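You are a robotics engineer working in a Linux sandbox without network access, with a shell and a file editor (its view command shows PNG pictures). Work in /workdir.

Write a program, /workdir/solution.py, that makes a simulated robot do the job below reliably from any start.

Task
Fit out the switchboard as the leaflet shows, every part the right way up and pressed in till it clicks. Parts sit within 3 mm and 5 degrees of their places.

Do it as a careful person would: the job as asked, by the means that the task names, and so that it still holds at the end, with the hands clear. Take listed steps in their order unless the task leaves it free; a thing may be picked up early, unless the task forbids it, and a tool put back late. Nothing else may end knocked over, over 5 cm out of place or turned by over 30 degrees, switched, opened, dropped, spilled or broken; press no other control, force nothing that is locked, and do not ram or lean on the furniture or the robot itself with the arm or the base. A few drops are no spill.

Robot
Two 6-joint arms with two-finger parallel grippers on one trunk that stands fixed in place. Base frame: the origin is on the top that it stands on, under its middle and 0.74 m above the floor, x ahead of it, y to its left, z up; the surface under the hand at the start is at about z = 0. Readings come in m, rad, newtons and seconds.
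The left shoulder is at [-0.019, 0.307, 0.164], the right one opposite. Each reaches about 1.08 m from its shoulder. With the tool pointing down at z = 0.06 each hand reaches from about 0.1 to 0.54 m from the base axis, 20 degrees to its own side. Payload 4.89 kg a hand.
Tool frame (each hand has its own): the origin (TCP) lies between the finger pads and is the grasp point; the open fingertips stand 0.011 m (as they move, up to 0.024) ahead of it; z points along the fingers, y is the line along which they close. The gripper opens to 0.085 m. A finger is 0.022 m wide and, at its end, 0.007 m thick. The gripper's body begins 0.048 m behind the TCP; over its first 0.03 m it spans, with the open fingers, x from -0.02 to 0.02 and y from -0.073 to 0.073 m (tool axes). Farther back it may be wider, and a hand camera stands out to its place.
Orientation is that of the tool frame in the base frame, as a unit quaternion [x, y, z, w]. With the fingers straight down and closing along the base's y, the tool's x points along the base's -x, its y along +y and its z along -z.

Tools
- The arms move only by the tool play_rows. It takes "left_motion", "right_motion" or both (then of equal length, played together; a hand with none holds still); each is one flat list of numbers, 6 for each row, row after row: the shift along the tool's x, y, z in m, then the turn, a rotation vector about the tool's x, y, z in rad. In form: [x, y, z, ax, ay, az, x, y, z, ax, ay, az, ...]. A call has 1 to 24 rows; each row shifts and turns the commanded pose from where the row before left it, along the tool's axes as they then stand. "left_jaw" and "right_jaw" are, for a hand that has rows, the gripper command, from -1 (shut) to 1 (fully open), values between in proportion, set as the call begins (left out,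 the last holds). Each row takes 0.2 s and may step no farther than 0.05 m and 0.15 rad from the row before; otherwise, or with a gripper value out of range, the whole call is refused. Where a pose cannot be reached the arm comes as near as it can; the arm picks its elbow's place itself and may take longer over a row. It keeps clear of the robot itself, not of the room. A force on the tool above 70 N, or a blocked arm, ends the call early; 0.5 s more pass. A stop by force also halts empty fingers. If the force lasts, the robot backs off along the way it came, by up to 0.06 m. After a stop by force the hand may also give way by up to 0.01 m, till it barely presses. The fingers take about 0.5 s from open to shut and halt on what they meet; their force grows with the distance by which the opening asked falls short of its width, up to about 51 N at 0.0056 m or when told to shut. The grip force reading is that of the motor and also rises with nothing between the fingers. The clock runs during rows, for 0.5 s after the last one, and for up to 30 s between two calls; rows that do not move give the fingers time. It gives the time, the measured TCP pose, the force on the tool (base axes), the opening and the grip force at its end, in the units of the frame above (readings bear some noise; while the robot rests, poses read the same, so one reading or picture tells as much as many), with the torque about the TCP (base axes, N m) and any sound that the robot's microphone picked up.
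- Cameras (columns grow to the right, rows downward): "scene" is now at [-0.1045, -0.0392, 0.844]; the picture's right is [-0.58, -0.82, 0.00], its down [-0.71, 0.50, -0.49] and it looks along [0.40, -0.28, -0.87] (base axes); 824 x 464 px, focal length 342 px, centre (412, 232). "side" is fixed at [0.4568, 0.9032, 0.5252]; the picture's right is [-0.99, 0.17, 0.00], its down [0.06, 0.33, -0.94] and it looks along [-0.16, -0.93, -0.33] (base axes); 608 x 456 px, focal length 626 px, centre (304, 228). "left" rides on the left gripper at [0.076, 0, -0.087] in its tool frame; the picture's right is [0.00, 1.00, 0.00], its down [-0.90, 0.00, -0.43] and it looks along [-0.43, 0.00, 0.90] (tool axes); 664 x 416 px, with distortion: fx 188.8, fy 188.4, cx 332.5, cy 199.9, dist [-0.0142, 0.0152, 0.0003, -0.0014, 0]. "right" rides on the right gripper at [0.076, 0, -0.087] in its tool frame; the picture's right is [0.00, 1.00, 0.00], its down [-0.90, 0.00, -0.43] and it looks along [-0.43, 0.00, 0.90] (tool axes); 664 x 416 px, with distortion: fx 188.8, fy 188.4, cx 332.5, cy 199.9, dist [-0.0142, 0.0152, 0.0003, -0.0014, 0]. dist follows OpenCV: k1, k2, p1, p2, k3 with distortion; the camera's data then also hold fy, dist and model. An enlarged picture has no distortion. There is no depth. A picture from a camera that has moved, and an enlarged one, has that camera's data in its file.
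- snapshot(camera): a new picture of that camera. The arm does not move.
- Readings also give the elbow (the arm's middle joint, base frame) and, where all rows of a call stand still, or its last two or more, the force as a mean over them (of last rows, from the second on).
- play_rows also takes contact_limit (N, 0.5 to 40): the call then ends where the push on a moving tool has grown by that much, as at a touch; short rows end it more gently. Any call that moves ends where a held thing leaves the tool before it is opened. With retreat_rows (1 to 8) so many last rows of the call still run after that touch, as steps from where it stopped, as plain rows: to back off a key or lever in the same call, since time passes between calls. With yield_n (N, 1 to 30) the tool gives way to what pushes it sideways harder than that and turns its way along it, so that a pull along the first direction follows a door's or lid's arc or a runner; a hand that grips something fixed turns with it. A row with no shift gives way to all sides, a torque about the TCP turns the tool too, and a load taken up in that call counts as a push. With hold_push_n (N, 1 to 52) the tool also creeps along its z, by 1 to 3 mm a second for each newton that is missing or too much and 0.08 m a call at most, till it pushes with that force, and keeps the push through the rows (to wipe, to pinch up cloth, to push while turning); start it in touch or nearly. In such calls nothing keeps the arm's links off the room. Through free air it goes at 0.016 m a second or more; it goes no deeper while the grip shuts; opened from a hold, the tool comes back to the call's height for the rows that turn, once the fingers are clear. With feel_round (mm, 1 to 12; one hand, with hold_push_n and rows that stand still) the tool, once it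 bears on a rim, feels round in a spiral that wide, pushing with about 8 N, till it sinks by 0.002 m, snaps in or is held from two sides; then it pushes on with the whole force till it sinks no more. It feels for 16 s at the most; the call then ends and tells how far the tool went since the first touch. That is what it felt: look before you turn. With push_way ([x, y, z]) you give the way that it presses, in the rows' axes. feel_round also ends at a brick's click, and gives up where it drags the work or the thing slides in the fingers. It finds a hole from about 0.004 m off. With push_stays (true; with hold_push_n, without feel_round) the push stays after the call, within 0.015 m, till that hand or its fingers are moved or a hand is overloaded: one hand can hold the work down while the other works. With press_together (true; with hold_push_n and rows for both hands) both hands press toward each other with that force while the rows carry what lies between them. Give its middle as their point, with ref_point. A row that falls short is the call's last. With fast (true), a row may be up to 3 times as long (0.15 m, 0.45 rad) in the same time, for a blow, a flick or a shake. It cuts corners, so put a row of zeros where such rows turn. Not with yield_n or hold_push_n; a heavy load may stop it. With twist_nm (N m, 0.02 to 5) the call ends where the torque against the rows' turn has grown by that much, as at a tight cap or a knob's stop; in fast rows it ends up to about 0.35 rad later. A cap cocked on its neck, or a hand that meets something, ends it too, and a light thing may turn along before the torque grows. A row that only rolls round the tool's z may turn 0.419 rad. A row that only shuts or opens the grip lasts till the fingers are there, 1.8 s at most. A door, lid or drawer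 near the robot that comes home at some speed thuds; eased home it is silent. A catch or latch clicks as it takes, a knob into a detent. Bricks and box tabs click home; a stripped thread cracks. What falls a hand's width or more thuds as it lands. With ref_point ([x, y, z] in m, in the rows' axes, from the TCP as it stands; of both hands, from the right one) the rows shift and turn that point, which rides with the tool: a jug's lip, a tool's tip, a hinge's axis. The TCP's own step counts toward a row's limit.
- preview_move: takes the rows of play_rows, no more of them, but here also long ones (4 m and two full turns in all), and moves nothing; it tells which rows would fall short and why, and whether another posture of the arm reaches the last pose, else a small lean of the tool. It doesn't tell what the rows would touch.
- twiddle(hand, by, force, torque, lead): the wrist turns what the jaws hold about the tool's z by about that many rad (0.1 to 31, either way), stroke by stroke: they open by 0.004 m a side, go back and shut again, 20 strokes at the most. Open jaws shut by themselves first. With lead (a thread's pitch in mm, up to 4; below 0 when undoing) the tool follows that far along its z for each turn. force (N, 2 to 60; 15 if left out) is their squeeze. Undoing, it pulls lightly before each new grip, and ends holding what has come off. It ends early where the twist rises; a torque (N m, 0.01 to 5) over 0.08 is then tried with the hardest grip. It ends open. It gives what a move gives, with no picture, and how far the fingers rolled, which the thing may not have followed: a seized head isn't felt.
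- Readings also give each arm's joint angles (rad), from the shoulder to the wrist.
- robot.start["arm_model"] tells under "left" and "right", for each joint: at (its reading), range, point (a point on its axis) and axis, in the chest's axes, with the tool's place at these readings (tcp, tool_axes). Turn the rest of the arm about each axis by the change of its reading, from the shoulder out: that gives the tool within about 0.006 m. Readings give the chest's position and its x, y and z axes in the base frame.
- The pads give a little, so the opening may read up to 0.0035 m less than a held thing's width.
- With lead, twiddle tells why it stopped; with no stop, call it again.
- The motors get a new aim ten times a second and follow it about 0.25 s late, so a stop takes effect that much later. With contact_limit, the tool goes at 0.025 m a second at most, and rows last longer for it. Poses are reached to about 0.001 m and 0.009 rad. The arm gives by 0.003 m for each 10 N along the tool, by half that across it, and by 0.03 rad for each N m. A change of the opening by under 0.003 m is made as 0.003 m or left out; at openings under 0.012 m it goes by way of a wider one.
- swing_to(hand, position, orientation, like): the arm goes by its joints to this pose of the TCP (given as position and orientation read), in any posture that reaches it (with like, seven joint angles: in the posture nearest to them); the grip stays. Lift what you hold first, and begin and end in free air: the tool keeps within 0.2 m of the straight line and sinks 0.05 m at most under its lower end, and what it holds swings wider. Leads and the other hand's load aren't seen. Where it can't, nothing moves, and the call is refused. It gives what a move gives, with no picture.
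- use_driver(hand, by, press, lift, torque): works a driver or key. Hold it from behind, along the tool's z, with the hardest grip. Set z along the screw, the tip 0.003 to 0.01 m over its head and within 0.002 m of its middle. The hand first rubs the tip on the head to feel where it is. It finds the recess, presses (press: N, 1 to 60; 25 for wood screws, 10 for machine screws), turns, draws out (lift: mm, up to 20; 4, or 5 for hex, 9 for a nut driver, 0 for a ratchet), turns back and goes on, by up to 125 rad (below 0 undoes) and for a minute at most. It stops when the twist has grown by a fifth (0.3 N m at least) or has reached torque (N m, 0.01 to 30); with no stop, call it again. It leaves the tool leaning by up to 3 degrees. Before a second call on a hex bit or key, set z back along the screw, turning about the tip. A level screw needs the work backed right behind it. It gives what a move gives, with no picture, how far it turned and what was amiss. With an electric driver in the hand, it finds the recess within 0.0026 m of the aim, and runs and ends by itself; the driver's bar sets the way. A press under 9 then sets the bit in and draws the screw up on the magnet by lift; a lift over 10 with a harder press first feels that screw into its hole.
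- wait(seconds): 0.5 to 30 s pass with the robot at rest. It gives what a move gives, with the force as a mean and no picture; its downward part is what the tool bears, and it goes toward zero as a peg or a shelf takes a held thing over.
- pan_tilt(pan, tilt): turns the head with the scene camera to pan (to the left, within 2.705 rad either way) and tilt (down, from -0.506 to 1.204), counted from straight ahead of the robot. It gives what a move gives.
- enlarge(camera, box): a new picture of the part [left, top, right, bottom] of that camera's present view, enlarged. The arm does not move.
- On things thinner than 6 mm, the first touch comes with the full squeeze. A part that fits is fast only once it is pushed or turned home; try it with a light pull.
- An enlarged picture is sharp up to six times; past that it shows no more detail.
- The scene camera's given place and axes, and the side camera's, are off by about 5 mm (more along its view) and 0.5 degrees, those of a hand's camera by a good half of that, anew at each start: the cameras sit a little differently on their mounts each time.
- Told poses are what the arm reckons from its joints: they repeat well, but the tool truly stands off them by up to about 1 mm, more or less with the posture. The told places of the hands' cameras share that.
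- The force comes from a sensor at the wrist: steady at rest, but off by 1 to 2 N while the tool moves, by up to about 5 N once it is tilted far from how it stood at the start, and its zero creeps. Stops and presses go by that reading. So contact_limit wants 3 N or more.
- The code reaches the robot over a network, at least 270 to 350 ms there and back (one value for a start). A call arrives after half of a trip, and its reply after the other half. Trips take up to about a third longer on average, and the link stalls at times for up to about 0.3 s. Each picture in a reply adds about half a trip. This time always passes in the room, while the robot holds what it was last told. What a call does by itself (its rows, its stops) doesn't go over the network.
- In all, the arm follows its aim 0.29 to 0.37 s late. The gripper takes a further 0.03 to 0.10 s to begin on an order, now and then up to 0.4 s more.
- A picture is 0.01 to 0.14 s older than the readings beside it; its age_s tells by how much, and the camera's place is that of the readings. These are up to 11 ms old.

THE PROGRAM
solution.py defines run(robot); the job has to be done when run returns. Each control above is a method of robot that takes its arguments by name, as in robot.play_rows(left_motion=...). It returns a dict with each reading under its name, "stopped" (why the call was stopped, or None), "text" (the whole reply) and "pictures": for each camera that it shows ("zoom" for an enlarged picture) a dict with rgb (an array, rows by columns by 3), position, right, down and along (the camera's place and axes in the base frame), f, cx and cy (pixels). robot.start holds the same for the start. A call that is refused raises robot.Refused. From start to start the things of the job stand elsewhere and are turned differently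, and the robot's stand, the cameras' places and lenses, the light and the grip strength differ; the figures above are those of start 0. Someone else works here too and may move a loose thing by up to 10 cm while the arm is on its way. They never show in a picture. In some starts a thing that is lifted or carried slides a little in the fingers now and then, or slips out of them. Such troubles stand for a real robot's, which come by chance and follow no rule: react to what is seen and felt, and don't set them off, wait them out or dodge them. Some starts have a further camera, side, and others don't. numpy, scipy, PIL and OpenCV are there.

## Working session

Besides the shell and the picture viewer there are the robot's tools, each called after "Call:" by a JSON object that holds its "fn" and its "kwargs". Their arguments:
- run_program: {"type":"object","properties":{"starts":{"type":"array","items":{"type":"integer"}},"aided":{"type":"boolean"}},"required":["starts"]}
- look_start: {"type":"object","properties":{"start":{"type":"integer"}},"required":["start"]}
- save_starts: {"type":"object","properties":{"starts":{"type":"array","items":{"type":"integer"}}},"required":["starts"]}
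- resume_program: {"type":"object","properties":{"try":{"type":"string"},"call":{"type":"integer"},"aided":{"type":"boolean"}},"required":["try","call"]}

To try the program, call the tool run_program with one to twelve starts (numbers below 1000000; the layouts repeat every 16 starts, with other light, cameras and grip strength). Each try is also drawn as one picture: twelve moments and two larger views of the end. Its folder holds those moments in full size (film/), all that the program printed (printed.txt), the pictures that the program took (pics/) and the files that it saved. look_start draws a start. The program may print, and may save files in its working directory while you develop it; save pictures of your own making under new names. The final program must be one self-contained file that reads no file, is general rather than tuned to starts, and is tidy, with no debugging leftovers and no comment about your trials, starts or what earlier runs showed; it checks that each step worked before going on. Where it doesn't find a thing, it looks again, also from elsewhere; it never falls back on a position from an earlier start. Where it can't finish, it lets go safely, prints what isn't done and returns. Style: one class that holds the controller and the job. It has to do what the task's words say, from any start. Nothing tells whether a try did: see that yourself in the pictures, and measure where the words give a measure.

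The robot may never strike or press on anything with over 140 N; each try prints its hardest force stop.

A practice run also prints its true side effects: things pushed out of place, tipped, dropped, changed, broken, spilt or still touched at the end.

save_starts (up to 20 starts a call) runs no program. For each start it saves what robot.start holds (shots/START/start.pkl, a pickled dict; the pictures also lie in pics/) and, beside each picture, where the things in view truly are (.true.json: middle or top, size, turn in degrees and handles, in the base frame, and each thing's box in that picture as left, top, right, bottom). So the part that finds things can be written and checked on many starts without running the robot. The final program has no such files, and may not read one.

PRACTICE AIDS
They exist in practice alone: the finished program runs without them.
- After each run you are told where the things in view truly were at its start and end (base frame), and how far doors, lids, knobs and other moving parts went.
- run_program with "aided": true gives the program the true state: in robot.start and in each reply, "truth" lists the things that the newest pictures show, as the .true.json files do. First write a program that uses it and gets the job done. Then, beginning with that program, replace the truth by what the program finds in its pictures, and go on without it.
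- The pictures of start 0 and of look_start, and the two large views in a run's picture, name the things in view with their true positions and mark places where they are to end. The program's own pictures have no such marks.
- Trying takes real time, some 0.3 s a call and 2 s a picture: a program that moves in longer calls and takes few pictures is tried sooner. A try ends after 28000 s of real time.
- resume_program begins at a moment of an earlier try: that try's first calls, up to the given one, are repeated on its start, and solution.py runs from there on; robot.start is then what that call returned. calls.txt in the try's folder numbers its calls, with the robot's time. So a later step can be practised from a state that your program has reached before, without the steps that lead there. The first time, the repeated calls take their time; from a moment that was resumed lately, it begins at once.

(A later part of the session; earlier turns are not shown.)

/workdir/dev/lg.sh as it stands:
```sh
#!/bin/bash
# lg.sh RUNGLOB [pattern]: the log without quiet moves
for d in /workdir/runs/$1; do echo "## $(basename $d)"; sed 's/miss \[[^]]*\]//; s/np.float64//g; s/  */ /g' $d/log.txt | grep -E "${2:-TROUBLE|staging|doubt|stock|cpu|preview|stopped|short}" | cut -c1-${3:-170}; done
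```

Call:
{"fn": "run_program", "kwargs": {"starts": [16,17,18,20,22,23,24,25]}}

```text
start 16: the program ran to its end; ended at 946 s after 566 calls; force stops 0; side effects: none; picture: runs/026_start16/film.png
truly, at the start (base frame, m): grid frame middle [0.339, -0.131, 0.007], turned -87.0 degrees; pilot lamp module middle [0.12, -0.626, 0.016], turned -66.0 degrees; rocker switch module middle [0.212, -0.243, 0.017], turned -91.0 degrees; rocker switch module middle [0.221, -0.738, 0.017], turned -107.0 degrees; rocker switch module middle [0.141, -0.127, 0.017], turned -95.0 degrees; bell push module middle [0.139, -0.085, 0.017], turned -80.0 degrees; fan regulator module middle [0.121, -0.007, 0.02], turned -86.0 degrees; dimmer module middle [0.167, 0.064, 0.02], turned -90.0 degrees; power switch module middle [0.202, -0.82, 0.017], turned -76.0 degrees; socket module middle [0.14, -0.744, 0.015], turned -120.0 degrees; rocker switch module middle [0.197, -0.628, 0.017], turned -63.0 degrees; rocker switch module middle [0.205, -0.089, 0.017], turned -114.0 degrees; charging port module middle [0.138, -0.194, 0.015], turned -74.0 degrees; power switch module middle [0.188, -0.684, 0.017], turned -95.0 degrees; socket module middle [0.282, -0.9, 0.015], turned -123.0 degrees; cover plate middle [0.344, -0.688, 0.006], turned -91.0 degrees
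truly, at the end (base frame, m): grid frame middle [0.273, -0.4, 0.051], turned -90.0 degrees; pilot lamp module middle [0.303, -0.311, 0.052], turned -90.0 degrees; rocker switch module middle [0.243, -0.378, 0.053], turned -90.0 degrees; rocker switch module middle [0.303, -0.356, 0.053], turned -90.0 degrees; rocker switch module middle [0.303, -0.333, 0.053], turned -90.0 degrees; bell push module middle [0.303, -0.4, 0.053], turned -90.0 degrees; fan regulator module middle [0.303, -0.434, 0.056], turned -90.0 degrees; dimmer module middle [0.303, -0.478, 0.056], turned -90.0 degrees; power switch module middle [0.243, -0.311, 0.053], turned -90.0 degrees; socket module middle [0.243, -0.344, 0.051], turned -90.0 degrees; rocker switch module middle [0.243, -0.4, 0.053], turned -90.0 degrees; rocker switch module middle [0.303, -0.378, 0.053], turned -90.0 degrees; charging port module middle [0.243, -0.422, 0.051], turned -91.0 degrees; power switch module middle [0.243, -0.445, 0.053], turned -90.0 degrees; socket module middle [0.243, -0.478, 0.051], turned -90.0 degrees; cover plate middle [0.273, -0.4, 0.058], turned -90.0 degrees
charging port: it caught on the way in.
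charging port: it caught on the way in.
phone adaptor: it caught on the way in.
phone adaptor: it caught on the way in.
phone adaptor: it caught on the way in.
phone adaptor: it caught on the way in.
phone adaptor: it caught on the way in.
phone adaptor: it caught on the way in.
phone adaptor: it caught on the way in.
phone adaptor: it caught on the way in.
phone adaptor: it caught on the way in.
phone adaptor: it caught on the way in.
Giving up: the phone adaptor would not go in.
Not fitted: phone adaptor, night light

start 17: the program ran to its end; ended at 475 s after 217 calls; force stops 0; side effects: none; picture: runs/026_start17/film.png
truly, at the start (base frame, m): grid frame middle [0.328, -0.124, 0.007], turned -92.0 degrees; pilot lamp module middle [0.11, -0.586, 0.016], turned -99.0 degrees; rocker switch module middle [0.206, -0.232, 0.017], turned -103.0 degrees; rocker switch module middle [0.114, -0.695, 0.017], turned -97.0 degrees; rocker switch module middle [0.12, -0.11, 0.017], turned -115.0 degrees; bell push module middle [0.141, -0.03, 0.017], turned -90.0 degrees; fan regulator module middle [0.091, 0.028, 0.02], turned -86.0 degrees; dimmer module middle [0.229, 0.058, 0.02], turned -87.0 degrees; power switch module middle [0.294, -0.838, 0.017], turned -74.0 degrees; socket module middle [0.085, -0.805, 0.015], turned -123.0 degrees; rocker switch module middle [0.175, -0.584, 0.017], turned -76.0 degrees; rocker switch module middle [0.196, -0.142, 0.017], turned -81.0 degrees; charging port module middle [0.134, -0.209, 0.015], turned -60.0 degrees; power switch module middle [0.183, -0.693, 0.017], turned -88.0 degrees; socket module middle [0.197, -0.859, 0.015], turned -113.0 degrees; cover plate middle [0.346, -0.672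, 0.006], turned -89.0 degrees
truly, at the end (base frame, m): grid frame middle [0.273, -0.4, 0.051], turned -90.0 degrees; pilot lamp module middle [0.11, -0.586, 0.016], turned -99.0 degrees; rocker switch module middle [0.206, -0.232, 0.017], turned -103.0 degrees; rocker switch module middle [0.114, -0.695, 0.017], turned -97.0 degrees; rocker switch module middle [0.12, -0.11, 0.017], turned -115.0 degrees; bell push module middle [0.141, -0.03, 0.017], turned -90.0 degrees; fan regulator module middle [0.091, 0.028, 0.02], turned -86.0 degrees; dimmer module middle [0.229, 0.058, 0.02], turned -87.0 degrees; power switch module middle [0.294, -0.838, 0.017], turned -74.0 degrees; socket module middle [0.085, -0.805, 0.015], turned -123.0 degrees; rocker switch module middle [0.175, -0.584, 0.017], turned -76.0 degrees; rocker switch module middle [0.196, -0.142, 0.017], turned -81.0 degrees; charging port module middle [0.134, -0.209, 0.015], turned -60.0 degrees; power switch module middle [0.183, -0.693, 0.017], turned -88.0 degrees; socket module middle [0.197, -0.859, 0.015], turned -113.0 degrees; cover plate middle [0.346, -0.672, 0.006], turned -89.0 degrees
pilot lamp: it no longer lies where it was seen.
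pilot lamp: it no longer lies where it was seen.
pilot lamp: it no longer lies where it was seen.
pilot lamp: it no longer lies where it was seen.
pilot lamp: it no longer lies where it was seen.
pilot lamp: it no longer lies where it was seen.
pilot lamp: it no longer lies where it was seen.
pilot lamp: it no longer lies where it was seen.
pilot lamp: it no longer lies where it was seen.
pilot lamp: it no longer lies where it was seen.
Giving up: the pilot lamp would not go in.
Not fitted: pilot lamp, rocker switch, rocker switch, rocker switch, bell push, fan regulator, dimmer, power switch, white socket, rocker switch, rocker switch, charging port, power switch, grey socket, cover plate, blue knob, orange knob, phone adaptor, night light

start 18: the program ran to its end; ended at 987 s after 575 calls; force stops 0; side effects: none; picture: runs/026_start18/film.png
truly, at the start (base frame, m): grid frame middle [0.359, -0.117, 0.007], turned -82.0 degrees; pilot lamp module middle [0.089, -0.541, 0.016], turned -80.0 degrees; rocker switch module middle [0.2, -0.177, 0.017], turned -94.0 degrees; rocker switch module middle [0.15, -0.672, 0.017], turned -97.0 degrees; rocker switch module middle [0.225, -0.137, 0.017], turned -87.0 degrees; bell push module middle [0.143, -0.089, 0.017], turned -127.0 degrees; fan regulator module middle [0.165, 0.07, 0.02], turned -115.0 degrees; dimmer module middle [0.296, 0.058, 0.02], turned -104.0 degrees; power switch module middle [0.162, -0.745, 0.017], turned -63.0 degrees; socket module middle [0.173, -0.898, 0.015], turned -66.0 degrees; rocker switch module middle [0.212, -0.608, 0.017], turned -53.0 degrees; rocker switch module middle [0.208, -0.055, 0.017], turned -58.0 degrees; charging port module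 middle [0.137, -0.23, 0.015], turned -66.0 degrees; power switch module middle [0.214, -0.686, 0.017], turned -85.0 degrees; socket module middle [0.295, -0.875, 0.015], turned -105.0 degrees; cover plate middle [0.37, -0.667, 0.006], turned -82.0 degrees
truly, at the end (base frame, m): grid frame middle [0.273, -0.4, 0.051], turned -90.0 degrees; pilot lamp module middle [0.303, -0.311, 0.052], turned -90.0 degrees; rocker switch module middle [0.303, -0.355, 0.053], turned -90.0 degrees; rocker switch module middle [0.303, -0.378, 0.053], turned -90.0 degrees; rocker switch module middle [0.303, -0.333, 0.053], turned -90.0 degrees; bell push module middle [0.303, -0.4, 0.053], turned -90.0 degrees; fan regulator module middle [0.303, -0.433, 0.056], turned -90.0 degrees; dimmer module middle [0.303, -0.478, 0.056], turned -90.0 degrees; power switch module middle [0.243, -0.445, 0.053], turned -90.0 degrees; socket module middle [0.243, -0.344, 0.051], turned -90.0 degrees; rocker switch module middle [0.243, -0.4, 0.053], turned -90.0 degrees; rocker switch module middle [0.243, -0.378, 0.053], turned -90.0 degrees; charging port module middle [0.243, -0.422, 0.051], turned -89.0 degrees; power switch module middle [0.243, -0.311, 0.053], turned -89.0 degrees; socket module middle [0.243, -0.478, 0.051], turned -90.0 degrees; cover plate middle [0.273, -0.4, 0.058], turned -90.0 degrees
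night light: it caught on the way in.
night light: it caught on the way in.
night light: it caught on the way in.
night light: it caught on the way in.
night light: it caught on the way in.
night light: it caught on the way in.
night light: it caught on the way in.
night light: it caught on the way in.
night light: it caught on the way in.
night light: it caught on the way in.
Giving up: the night light would not go in.
Not fitted: night light

start 20: the program ran to its end; ended at 783 s after 469 calls; force stops 0; side effects: none; picture: runs/026_start20/film.png
truly, at the start (base frame, m): grid frame middle [0.334, -0.214, 0.007], turned -85.0 degrees; pilot lamp module middle [0.093, -0.681, 0.016], turned -98.0 degrees; rocker switch module middle [0.205, -0.283, 0.017], turned -75.0 degrees; rocker switch module middle [0.131, -0.775, 0.017], turned -102.0 degrees; rocker switch module middle [0.151, -0.212, 0.017], turned -112.0 degrees; bell push module middle [0.114, -0.125, 0.017], turned -52.0 degrees; fan regulator module middle [0.134, -0.023, 0.02], turned -108.0 degrees; dimmer module middle [0.242, -0.019, 0.02], turned -57.0 degrees; power switch module middle [0.229, -0.832, 0.017], turned -98.0 degrees; socket module middle [0.076, -0.856, 0.015], turned -84.0 degrees; rocker switch module middle [0.167, -0.672, 0.017], turned -56.0 degrees; rocker switch module middle [0.212, -0.14, 0.017], turned -110.0 degrees; charging port module middle [0.116, -0.292, 0.015], turned -85.0 degrees; power switch module middle [0.258, -0.759, 0.017], turned -102.0 degrees; socket module middle [0.279, -0.889, 0.015], turned -100.0 degrees; cover plate middle [0.423, -0.781, 0.006], turned -86.0 degrees
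truly, at the end (base frame, m): grid frame middle [0.273, -0.5, 0.051], turned -90.0 degrees; pilot lamp module middle [0.303, -0.411, 0.052], turned -90.0 degrees; rocker switch module middle [0.243, -0.478, 0.053], turned -90.0 degrees; rocker switch module middle [0.303, -0.433, 0.053], turned -90.0 degrees; rocker switch module middle [0.243, -0.5, 0.053], turned -90.0 degrees; bell push module middle [0.303, -0.5, 0.053], turned -90.0 degrees; fan regulator module middle [0.303, -0.533, 0.056], turned -90.0 degrees; dimmer module middle [0.303, -0.578, 0.056], turned -90.0 degrees; power switch module middle [0.243, -0.411, 0.053], turned -90.0 degrees; socket module middle [0.243, -0.444, 0.051], turned -90.0 degrees; rocker switch module middle [0.303, -0.478, 0.053], turned -90.0 degrees; rocker switch module middle [0.303, -0.455, 0.053], turned -90.0 degrees; charging port module middle [0.243, -0.522, 0.051], turned -91.0 degrees; power switch module middle [0.243, -0.545, 0.053], turned -90.0 degrees; socket module middle [0.243, -0.578, 0.051], turned -90.0 degrees; cover plate middle [0.273, -0.496, 0.062], turned -90.0 degrees
fan regulator: the hand was stopped.
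cover plate: it did not snap in.
cover plate: it lies out of reach.
cover plate: it lies out of reach.
cover plate: it lies out of reach.
cover plate: it lies out of reach.
cover plate: it lies out of reach.
cover plate: it lies out of reach.
cover plate: it lies out of reach.
cover plate: it lies out of reach.
cover plate: it lies out of reach.
Giving up: the cover plate would not go in.
Not fitted: cover plate, blue knob, orange knob, phone adaptor, night light

start 22: the program ran to its end; ended at 951 s after 567 calls; force stops 0; side effects: none; picture: runs/026_start22/film.png
truly, at the start (base frame, m): grid frame middle [0.329, -0.138, 0.007], turned -88.0 degrees; pilot lamp module middle [0.14, -0.61, 0.016], turned -114.0 degrees; rocker switch module middle [0.105, -0.271, 0.017], turned -123.0 degrees; rocker switch module middle [0.221, -0.743, 0.017], turned -77.0 degrees; rocker switch module middle [0.212, -0.194, 0.017], turned -90.0 degrees; bell push module middle [0.134, -0.01, 0.017], turned -98.0 degrees; fan regulator module middle [0.09, 0.05, 0.02], turned -96.0 degrees; dimmer module middle [0.203, 0.058, 0.02], turned -102.0 degrees; power switch module middle [0.147, -0.699, 0.017], turned -102.0 degrees; socket module middle [0.141, -0.784, 0.015], turned -108.0 degrees; rocker switch module middle [0.163, -0.526, 0.017], turned -89.0 degrees; rocker switch module middle [0.121, -0.07, 0.017], turned -94.0 degrees; charging port module middle [0.151, -0.141, 0.015], turned -101.0 degrees; power switch module middle [0.225, -0.7, 0.017], turned -94.0 degrees; socket module middle [0.254, -0.862, 0.015], turned -120.0 degrees; cover plate middle [0.343, -0.685, 0.006], turned -90.0 degrees
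truly, at the end (base frame, m): grid frame middle [0.273, -0.4, 0.051], turned -90.0 degrees; pilot lamp module middle [0.303, -0.311, 0.052], turned -90.0 degrees; rocker switch module middle [0.243, -0.378, 0.053], turned -90.0 degrees; rocker switch module middle [0.303, -0.378, 0.053], turned -90.0 degrees; rocker switch module middle [0.303, -0.333, 0.053], turned -90.0 degrees; bell push module middle [0.303, -0.4, 0.053], turned -90.0 degrees; fan regulator module middle [0.303, -0.433, 0.056], turned -90.0 degrees; dimmer module middle [0.303, -0.478, 0.056], turned -90.0 degrees; power switch module middle [0.243, -0.445, 0.053], turned -91.0 degrees; socket module middle [0.243, -0.344, 0.051], turned -90.0 degrees; rocker switch module middle [0.243, -0.4, 0.053], turned -90.0 degrees; rocker switch module middle [0.303, -0.355, 0.053], turned -89.0 degrees; charging port module middle [0.243, -0.422, 0.051], turned -91.0 degrees; power switch module middle [0.243, -0.311, 0.053], turned -89.0 degrees; socket module middle [0.243, -0.478, 0.051], turned -90.0 degrees; cover plate middle [0.273, -0.4, 0.058], turned -90.0 degrees
charging port: it caught on the way in.
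orange knob: it caught on the way in.
orange knob: it caught on the way in.
phone adaptor: it caught on the way in.
phone adaptor: it caught on the way in.
phone adaptor: it caught on the way in.
phone adaptor: it caught on the way in.
phone adaptor: it caught on the way in.
phone adaptor: it caught on the way in.
phone adaptor: it caught on the way in.
phone adaptor: it caught on the way in.
phone adaptor: it caught on the way in.
phone adaptor: it caught on the way in.
Giving up: the phone adaptor would not go in.
Not fitted: phone adaptor, night light

start 23: the program ran to its end; ended at 530 s after 293 calls; force stops 0; side effects: none; picture: runs/026_start23/film.png
truly, at the start (base frame, m): grid frame middle [0.357, -0.164, 0.007], turned -77.0 degrees; pilot lamp module middle [0.119, -0.636, 0.016], turned -95.0 degrees; rocker switch module middle [0.209, -0.228, 0.017], turned -119.0 degrees; rocker switch module middle [0.148, -0.777, 0.017], turned -107.0 degrees; rocker switch module middle [0.144, -0.166, 0.017], turned -97.0 degrees; bell push module middle [0.194, -0.063, 0.017], turned -87.0 degrees; fan regulator module middle [0.096, -0.042, 0.02], turned -57.0 degrees; dimmer module middle [0.198, -0.004, 0.02], turned -81.0 degrees; power switch module middle [0.156, -0.862, 0.017], turned -110.0 degrees; socket module middle [0.163, -0.919, 0.015], turned -91.0 degrees; rocker switch module middle [0.099, -0.54, 0.017], turned -80.0 degrees; rocker switch module middle [0.188, -0.118, 0.017], turned -85.0 degrees; charging port module middle [0.121, -0.222, 0.015], turned -110.0 degrees; power switch module middle [0.24, -0.723, 0.017], turned -67.0 degrees; socket module middle [0.275, -0.955, 0.015], turned -64.0 degrees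; cover plate middle [0.368, -0.736, 0.006], turned -86.0 degrees
truly, at the end (base frame, m): grid frame middle [0.273, -0.45, 0.051], turned -90.0 degrees; pilot lamp module middle [0.303, -0.361, 0.052], turned -90.0 degrees; rocker switch module middle [0.243, -0.428, 0.053], turned -90.0 degrees; rocker switch module middle [0.303, -0.428, 0.053], turned -90.0 degrees; rocker switch module middle [0.303, -0.406, 0.053], turned -90.0 degrees; bell push module middle [0.303, -0.45, 0.053], turned -90.0 degrees; fan regulator module middle [0.303, -0.484, 0.056], turned -90.0 degrees; dimmer module middle [0.303, -0.528, 0.056], turned -90.0 degrees; power switch module middle [0.243, -0.361, 0.053], turned -90.0 degrees; socket module middle [0.243, -0.394, 0.051], turned -90.0 degrees; rocker switch module middle [0.157, -0.463, 0.017], turned 112.0 degrees; rocker switch module middle [0.303, -0.383, 0.053], turned -90.0 degrees; charging port module middle [0.121, -0.222, 0.015], turned -110.0 degrees; power switch module middle [0.24, -0.723, 0.017], turned -67.0 degrees; socket module middle [0.275, -0.955, 0.015], turned -64.0 degrees; cover plate middle [0.368, -0.736, 0.006], turned -86.0 degrees
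rocker switch: the hand fell short.
rocker switch: the hand fell short.
rocker switch: the hand fell short.
Giving up: the hand fell short.
While withdrawing: the hand fell short.
Not fitted: rocker switch, charging port, power switch, grey socket, cover plate, blue knob, orange knob, phone adaptor, night light

start 24: the program ran to its end; ended at 215 s after 99 calls; force stops 0; side effects: none; picture: runs/026_start24/film.png
truly, at the start (base frame, m): grid frame middle [0.362, -0.216, 0.007], turned -91.0 degrees; pilot lamp module middle [0.224, -0.735, 0.016], turned -124.0 degrees; rocker switch module middle [0.159, -0.317, 0.017], turned -76.0 degrees; rocker switch module middle [0.095, -0.716, 0.017], turned -89.0 degrees; rocker switch module middle [0.222, -0.246, 0.017], turned -103.0 degrees; bell push module middle [0.201, -0.079, 0.017], turned -111.0 degrees; fan regulator module middle [0.074, -0.16, 0.02], turned -118.0 degrees; dimmer module middle [0.182, -0.008, 0.02], turned -124.0 degrees; power switch module middle [0.123, -0.9, 0.017], turned -64.0 degrees; socket module middle [0.215, -0.949, 0.015], turned -102.0 degrees; rocker switch module middle [0.161, -0.664, 0.017], turned -75.0 degrees; rocker switch module middle [0.179, -0.153, 0.017], turned -104.0 degrees; charging port module middle [0.136, -0.24, 0.015], turned -99.0 degrees; power switch module middle [0.174, -0.799, 0.017], turned -82.0 degrees; socket module middle [0.285, -0.966, 0.015], turned -95.0 degrees; cover plate middle [0.343, -0.785, 0.006], turned -90.0 degrees
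truly, at the end (base frame, m): grid frame middle [0.302, -0.201, 0.023], turned -89.0 degrees; pilot lamp module middle [0.224, -0.735, 0.016], turned -124.0 degrees; rocker switch module middle [0.159, -0.317, 0.017], turned -76.0 degrees; rocker switch module middle [0.095, -0.716, 0.017], turned -89.0 degrees; rocker switch module middle [0.218, -0.249, 0.017], turned -104.0 degrees; bell push module middle [0.201, -0.079, 0.017], turned -111.0 degrees; fan regulator module middle [0.074, -0.16, 0.02], turned -118.0 degrees; dimmer module middle [0.182, -0.008, 0.02], turned -124.0 degrees; power switch module middle [0.123, -0.9, 0.017], turned -64.0 degrees; socket module middle [0.215, -0.949, 0.015], turned -102.0 degrees; rocker switch module middle [0.161, -0.664, 0.017], turned -75.0 degrees; rocker switch module middle [0.179, -0.153, 0.017], turned -104.0 degrees; charging port module middle [0.136, -0.24, 0.015], turned -99.0 degrees; power switch module middle [0.174, -0.799, 0.017], turned -82.0 degrees; socket module middle [0.285, -0.966, 0.015], turned -95.0 degrees; cover plate middle [0.343, -0.785, 0.006], turned -90.0 degrees
grid frame: it did not snap in.
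grid frame: it no longer lies where it was seen.
Giving up: no grid frame is to be seen.
Not fitted: grid frame, pilot lamp, rocker switch, rocker switch, rocker switch, bell push, fan regulator, dimmer, power switch, white socket, rocker switch, rocker switch, charging port, power switch, grey socket, cover plate, blue knob, orange knob, phone adaptor, night light

start 25: the program ran to its end; ended at 304 s after 193 calls; force stops 0; side effects: none; picture: runs/026_start25/film.png
truly, at the start (base frame, m): grid frame middle [0.33, -0.228, 0.007], turned -93.0 degrees; pilot lamp module middle [0.112, -0.68, 0.016], turned -92.0 degrees; rocker switch module middle [0.208, -0.334, 0.017], turned -69.0 degrees; rocker switch module middle [0.12, -0.806, 0.017], turned -93.0 degrees; rocker switch module middle [0.211, -0.231, 0.017], turned -116.0 degrees; bell push module middle [0.149, -0.122, 0.017], turned -88.0 degrees; fan regulator module middle [0.163, -0.029, 0.02], turned -112.0 degrees; dimmer module middle [0.244, 0.004, 0.02], turned -104.0 degrees; power switch module middle [0.193, -0.931, 0.017], turned -119.0 degrees; socket module middle [0.076, -0.93, 0.015], turned -122.0 degrees; rocker switch module middle [0.123, -0.581, 0.017], turned -111.0 degrees; rocker switch module middle [0.172, -0.175, 0.017], turned -63.0 degrees; charging port module middle [0.107, -0.266, 0.015], turned -92.0 degrees; power switch module middle [0.178, -0.732, 0.017], turned -120.0 degrees; socket module middle [0.199, -0.994, 0.015], turned -87.0 degrees; cover plate middle [0.335, -0.788, 0.006], turned -92.0 degrees
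truly, at the end (base frame, m): grid frame middle [0.331, -0.229, 0.007], turned -92.0 degrees; pilot lamp module middle [0.112, -0.68, 0.016], turned -92.0 degrees; rocker switch module middle [0.208, -0.334, 0.017], turned -69.0 degrees; rocker switch module middle [0.12, -0.806, 0.017], turned -93.0 degrees; rocker switch module middle [0.211, -0.231, 0.017], turned -116.0 degrees; bell push module middle [0.149, -0.122, 0.017], turned -88.0 degrees; fan regulator module middle [0.163, -0.029, 0.02], turned -112.0 degrees; dimmer module middle [0.244, 0.004, 0.02], turned -104.0 degrees; power switch module middle [0.193, -0.931, 0.017], turned -119.0 degrees; socket module middle [0.076, -0.93, 0.015], turned -122.0 degrees; rocker switch module middle [0.123, -0.581, 0.017], turned -111.0 degrees; rocker switch module middle [0.172, -0.175, 0.017], turned -63.0 degrees; charging port module middle [0.107, -0.266, 0.015], turned -92.0 degrees; power switch module middle [0.178, -0.732, 0.017], turned -120.0 degrees; socket module middle [0.199, -0.994, 0.015], turned -87.0 degrees; cover plate middle [0.335, -0.788, 0.006], turned -92.0 degrees
grid frame: it caught on the way in.
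grid frame: it caught on the way in.
grid frame: it caught on the way in.
grid frame: it caught on the way in.
grid frame: it caught on the way in.
grid frame: it caught on the way in.
grid frame: it caught on the way in.
grid frame: it caught on the way in.
grid frame: it caught on the way in.
grid frame: it caught on the way in.
Giving up: the grid frame would not go in.
Not fitted: grid frame, pilot lamp, rocker switch, rocker switch, rocker switch, bell push, fan regulator, dimmer, power switch, white socket, rocker switch, rocker switch, charging port, power switch, grey socket, cover plate, blue knob, orange knob, phone adaptor, night light
```

```bash
cd /workdir; dev/lg.sh '026*' 'TROUBLE|staging|stock|cpu|preview|leave|left|thud' 140 | cut -c1-140
```

```text
## 026_start16
[18 34] stock 20 of 20
[307 538] TROUBLE it caught on the way in
[314 549] TROUBLE it caught on the way in
[456 781] TROUBLE it caught on the way in
[463 792] TROUBLE it caught on the way in
[470 803] TROUBLE it caught on the way in
[490 832] TROUBLE it caught on the way in
[497 843] TROUBLE it caught on the way in
[504 854] TROUBLE it caught on the way in
[524 883] TROUBLE it caught on the way in
[531 894] TROUBLE it caught on the way in
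[538 905] TROUBLE it caught on the way in
[558 934] TROUBLE it caught on the way in
[566 946] cpu 48.5
## 026_start17
[18 36] stock 20 of 20
[60 117] TROUBLE it no longer lies where it was seen
[73 137] stock 19 of 19
[77 156] TROUBLE it no longer lies where it was seen
[90 176] stock 19 of 19
[94 195] TROUBLE it no longer lies where it was seen
[107 215] stock 19 of 19
[111 234] TROUBLE it no longer lies where it was seen
[124 255] stock 19 of 19
[128 273] TROUBLE it no longer lies where it was seen
[141 293] stock 19 of 19
[145 312] TROUBLE it no longer lies where it was seen
[158 332] stock 19 of 19
[162 351] TROUBLE it no longer lies where it was seen
[175 371] stock 19 of 19
[179 390] TROUBLE it no longer lies where it was seen
[192 410] stock 18 of 19
[196 428] TROUBLE it no longer lies where it was seen
[209 448] stock 19 of 19
[213 466] TROUBLE it no longer lies where it was seen
[217 475] cpu 127.68
## 026_start18
[18 34] stock 20 of 20
[457 805] TROUBLE it caught on the way in
[464 816] TROUBLE it caught on the way in
[471 827] TROUBLE it caught on the way in
[495 861] TROUBLE it caught on the way in
[502 872] TROUBLE it caught on the way in
[509 884] TROUBLE it caught on the way in
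[533 920] TROUBLE it caught on the way in
[540 931] TROUBLE it caught on the way in
[547 942] TROUBLE it caught on the way in
[567 973] TROUBLE it caught on the way in
[575 987] cpu 50.11
## 026_start20
[18 35] stock 20 of 20
[184 336] play 1 {} F [0.4, -0.1, -0.9] open 0.0172 stopped in row 1 (right hand): the held thing left the tool; the commanded pose is now t
[184 336] TEXT stopped in row 1 (right hand): the held thing left the tool; the commanded pose is now the measured one | 
[184 336] TROUBLE the hand was stopped
[303 522] staging
[438 739] TROUBLE it did not snap in
[441 744] TROUBLE it lies out of reach
[444 748] TROUBLE it lies out of reach
[447 752] TROUBLE it lies out of reach
[450 756] TROUBLE it lies out of reach
[453 760] TROUBLE it lies out of reach
[456 764] TROUBLE it lies out of reach
[459 768] TROUBLE it lies out of reach
[462 772] TROUBLE it lies out of reach
[465 776] TROUBLE it lies out of reach
[469 782] cpu 45.44
## 026_start22
[18 35] stock 20 of 20
[297 527] TROUBLE it caught on the way in
[421 731] TROUBLE it caught on the way in
[428 741] TROUBLE it caught on the way in
[457 788] TROUBLE it caught on the way in
[464 798] TROUBLE it caught on the way in
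[471 809] TROUBLE it caught on the way in
[491 837] TROUBLE it caught on the way in
[498 848] TROUBLE it caught on the way in
[505 859] TROUBLE it caught on the way in
[525 888] TROUBLE it caught on the way in
[532 899] TROUBLE it caught on the way in
[539 909] TROUBLE it caught on the way in
[559 938] TROUBLE it caught on the way in
[567 951] cpu 48.07
## 026_start23
[18 35] stock 20 of 20
[269 494] staging
[277 510] TROUBLE the hand fell short
[281 515] TROUBLE the hand fell short
[285 520] TROUBLE the hand fell short
[292 529] play 1 {'right_jaw': 1.0} F [-0.6, -2.2, -1.7] open 0.0851 heard: thud
[293 530] cpu 29.89
## 026_start24
[18 34] stock 20 of 20
[45 90] TROUBLE it did not snap in
[50 95] staging
[77 143] TROUBLE it no longer lies where it was seen
[90 162] stock 19 of 20
[98 188] stock 19 of 20
[99 215] cpu 56.15
## 026_start25
[18 34] stock 19 of 20
[35 78] TROUBLE it caught on the way in
[50 98] TROUBLE it caught on the way in
[61 114] TROUBLE it caught on the way in
[87 151] TROUBLE it caught on the way in
[100 169] TROUBLE it caught on the way in
[111 185] TROUBLE it caught on the way in
[135 221] TROUBLE it caught on the way in
[150 241] TROUBLE it caught on the way in
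[161 257] TROUBLE it caught on the way in
[185 292] TROUBLE it caught on the way in
[193 304] cpu 21.53
```

```bash
cd /workdir; ls; ls dev; wc -l dev/*.py
```

```text
__pycache__
dev
mont.py
pics
runs
shots
solution.py
start0
tmp
an1.py
build.sh
c1.py
c2.py
core.py
detect.py
devtools.py
e1.py
e2.py
e3.py
e4.py
e5.py
e6.py
e7.py
e8.py
e9.py
full.py
g1.py
job.py
job_old.py
kin.py
lg.sh
lib.py
lib2.py
m1.py
m10.py
m11.py
m2.py
m3.py
m4.py
m5.py
m6.py
m7.py
m8.py
m9.py
main.py
off.py
p1.py
p2.py
p3.py
p4.py
parts.py
paths.py
probe1.py
q1.py
q2.py
q3.py
q4.py
q5.py
r1.py
r2.py
r3.py
r4.py
robot0.py
sv.py
t1.py
t2.py
t3.py
xlib.py
    29 dev/an1.py
    33 dev/c1.py
    12 dev/c2.py
   279 dev/core.py
   190 dev/detect.py
    29 dev/devtools.py
    26 dev/e1.py
    23 dev/e2.py
    31 dev/e3.py
    15 dev/e4.py
    15 dev/e5.py
    16 dev/e6.py
    16 dev/e7.py
    33 dev/e8.py
    51 dev/e9.py
     2 dev/full.py
    27 dev/g1.py
   465 dev/job.py
   281 dev/job_old.py
    13 dev/kin.py
     4 dev/lib.py
     4 dev/lib2.py
    29 dev/m1.py
    11 dev/m10.py
    11 dev/m11.py
    16 dev/m2.py
    11 dev/m3.py
    10 dev/m4.py
    39 dev/m5.py
    33 dev/m6.py
    12 dev/m7.py
    13 dev/m8.py
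     6 dev/m9.py
     4 dev/main.py
    82 dev/off.py
    23 dev/p1.py
    29 dev/p2.py
    16 dev/p3.py
    17 dev/p4.py
   185 dev/parts.py
   251 dev/paths.py
    28 dev/probe1.py
     6 dev/q1.py
     9 dev/q2.py
    13 dev/q3.py
    15 dev/q4.py
     4 dev/q5.py
    35 dev/r1.py
    11 dev/r2.py
    20 dev/r3.py
    18 dev/r4.py
    30 dev/robot0.py
    17 dev/sv.py
    15 dev/t1.py
    12 dev/t2.py
    10 dev/t3.py
    76 dev/xlib.py
  2711 total
```

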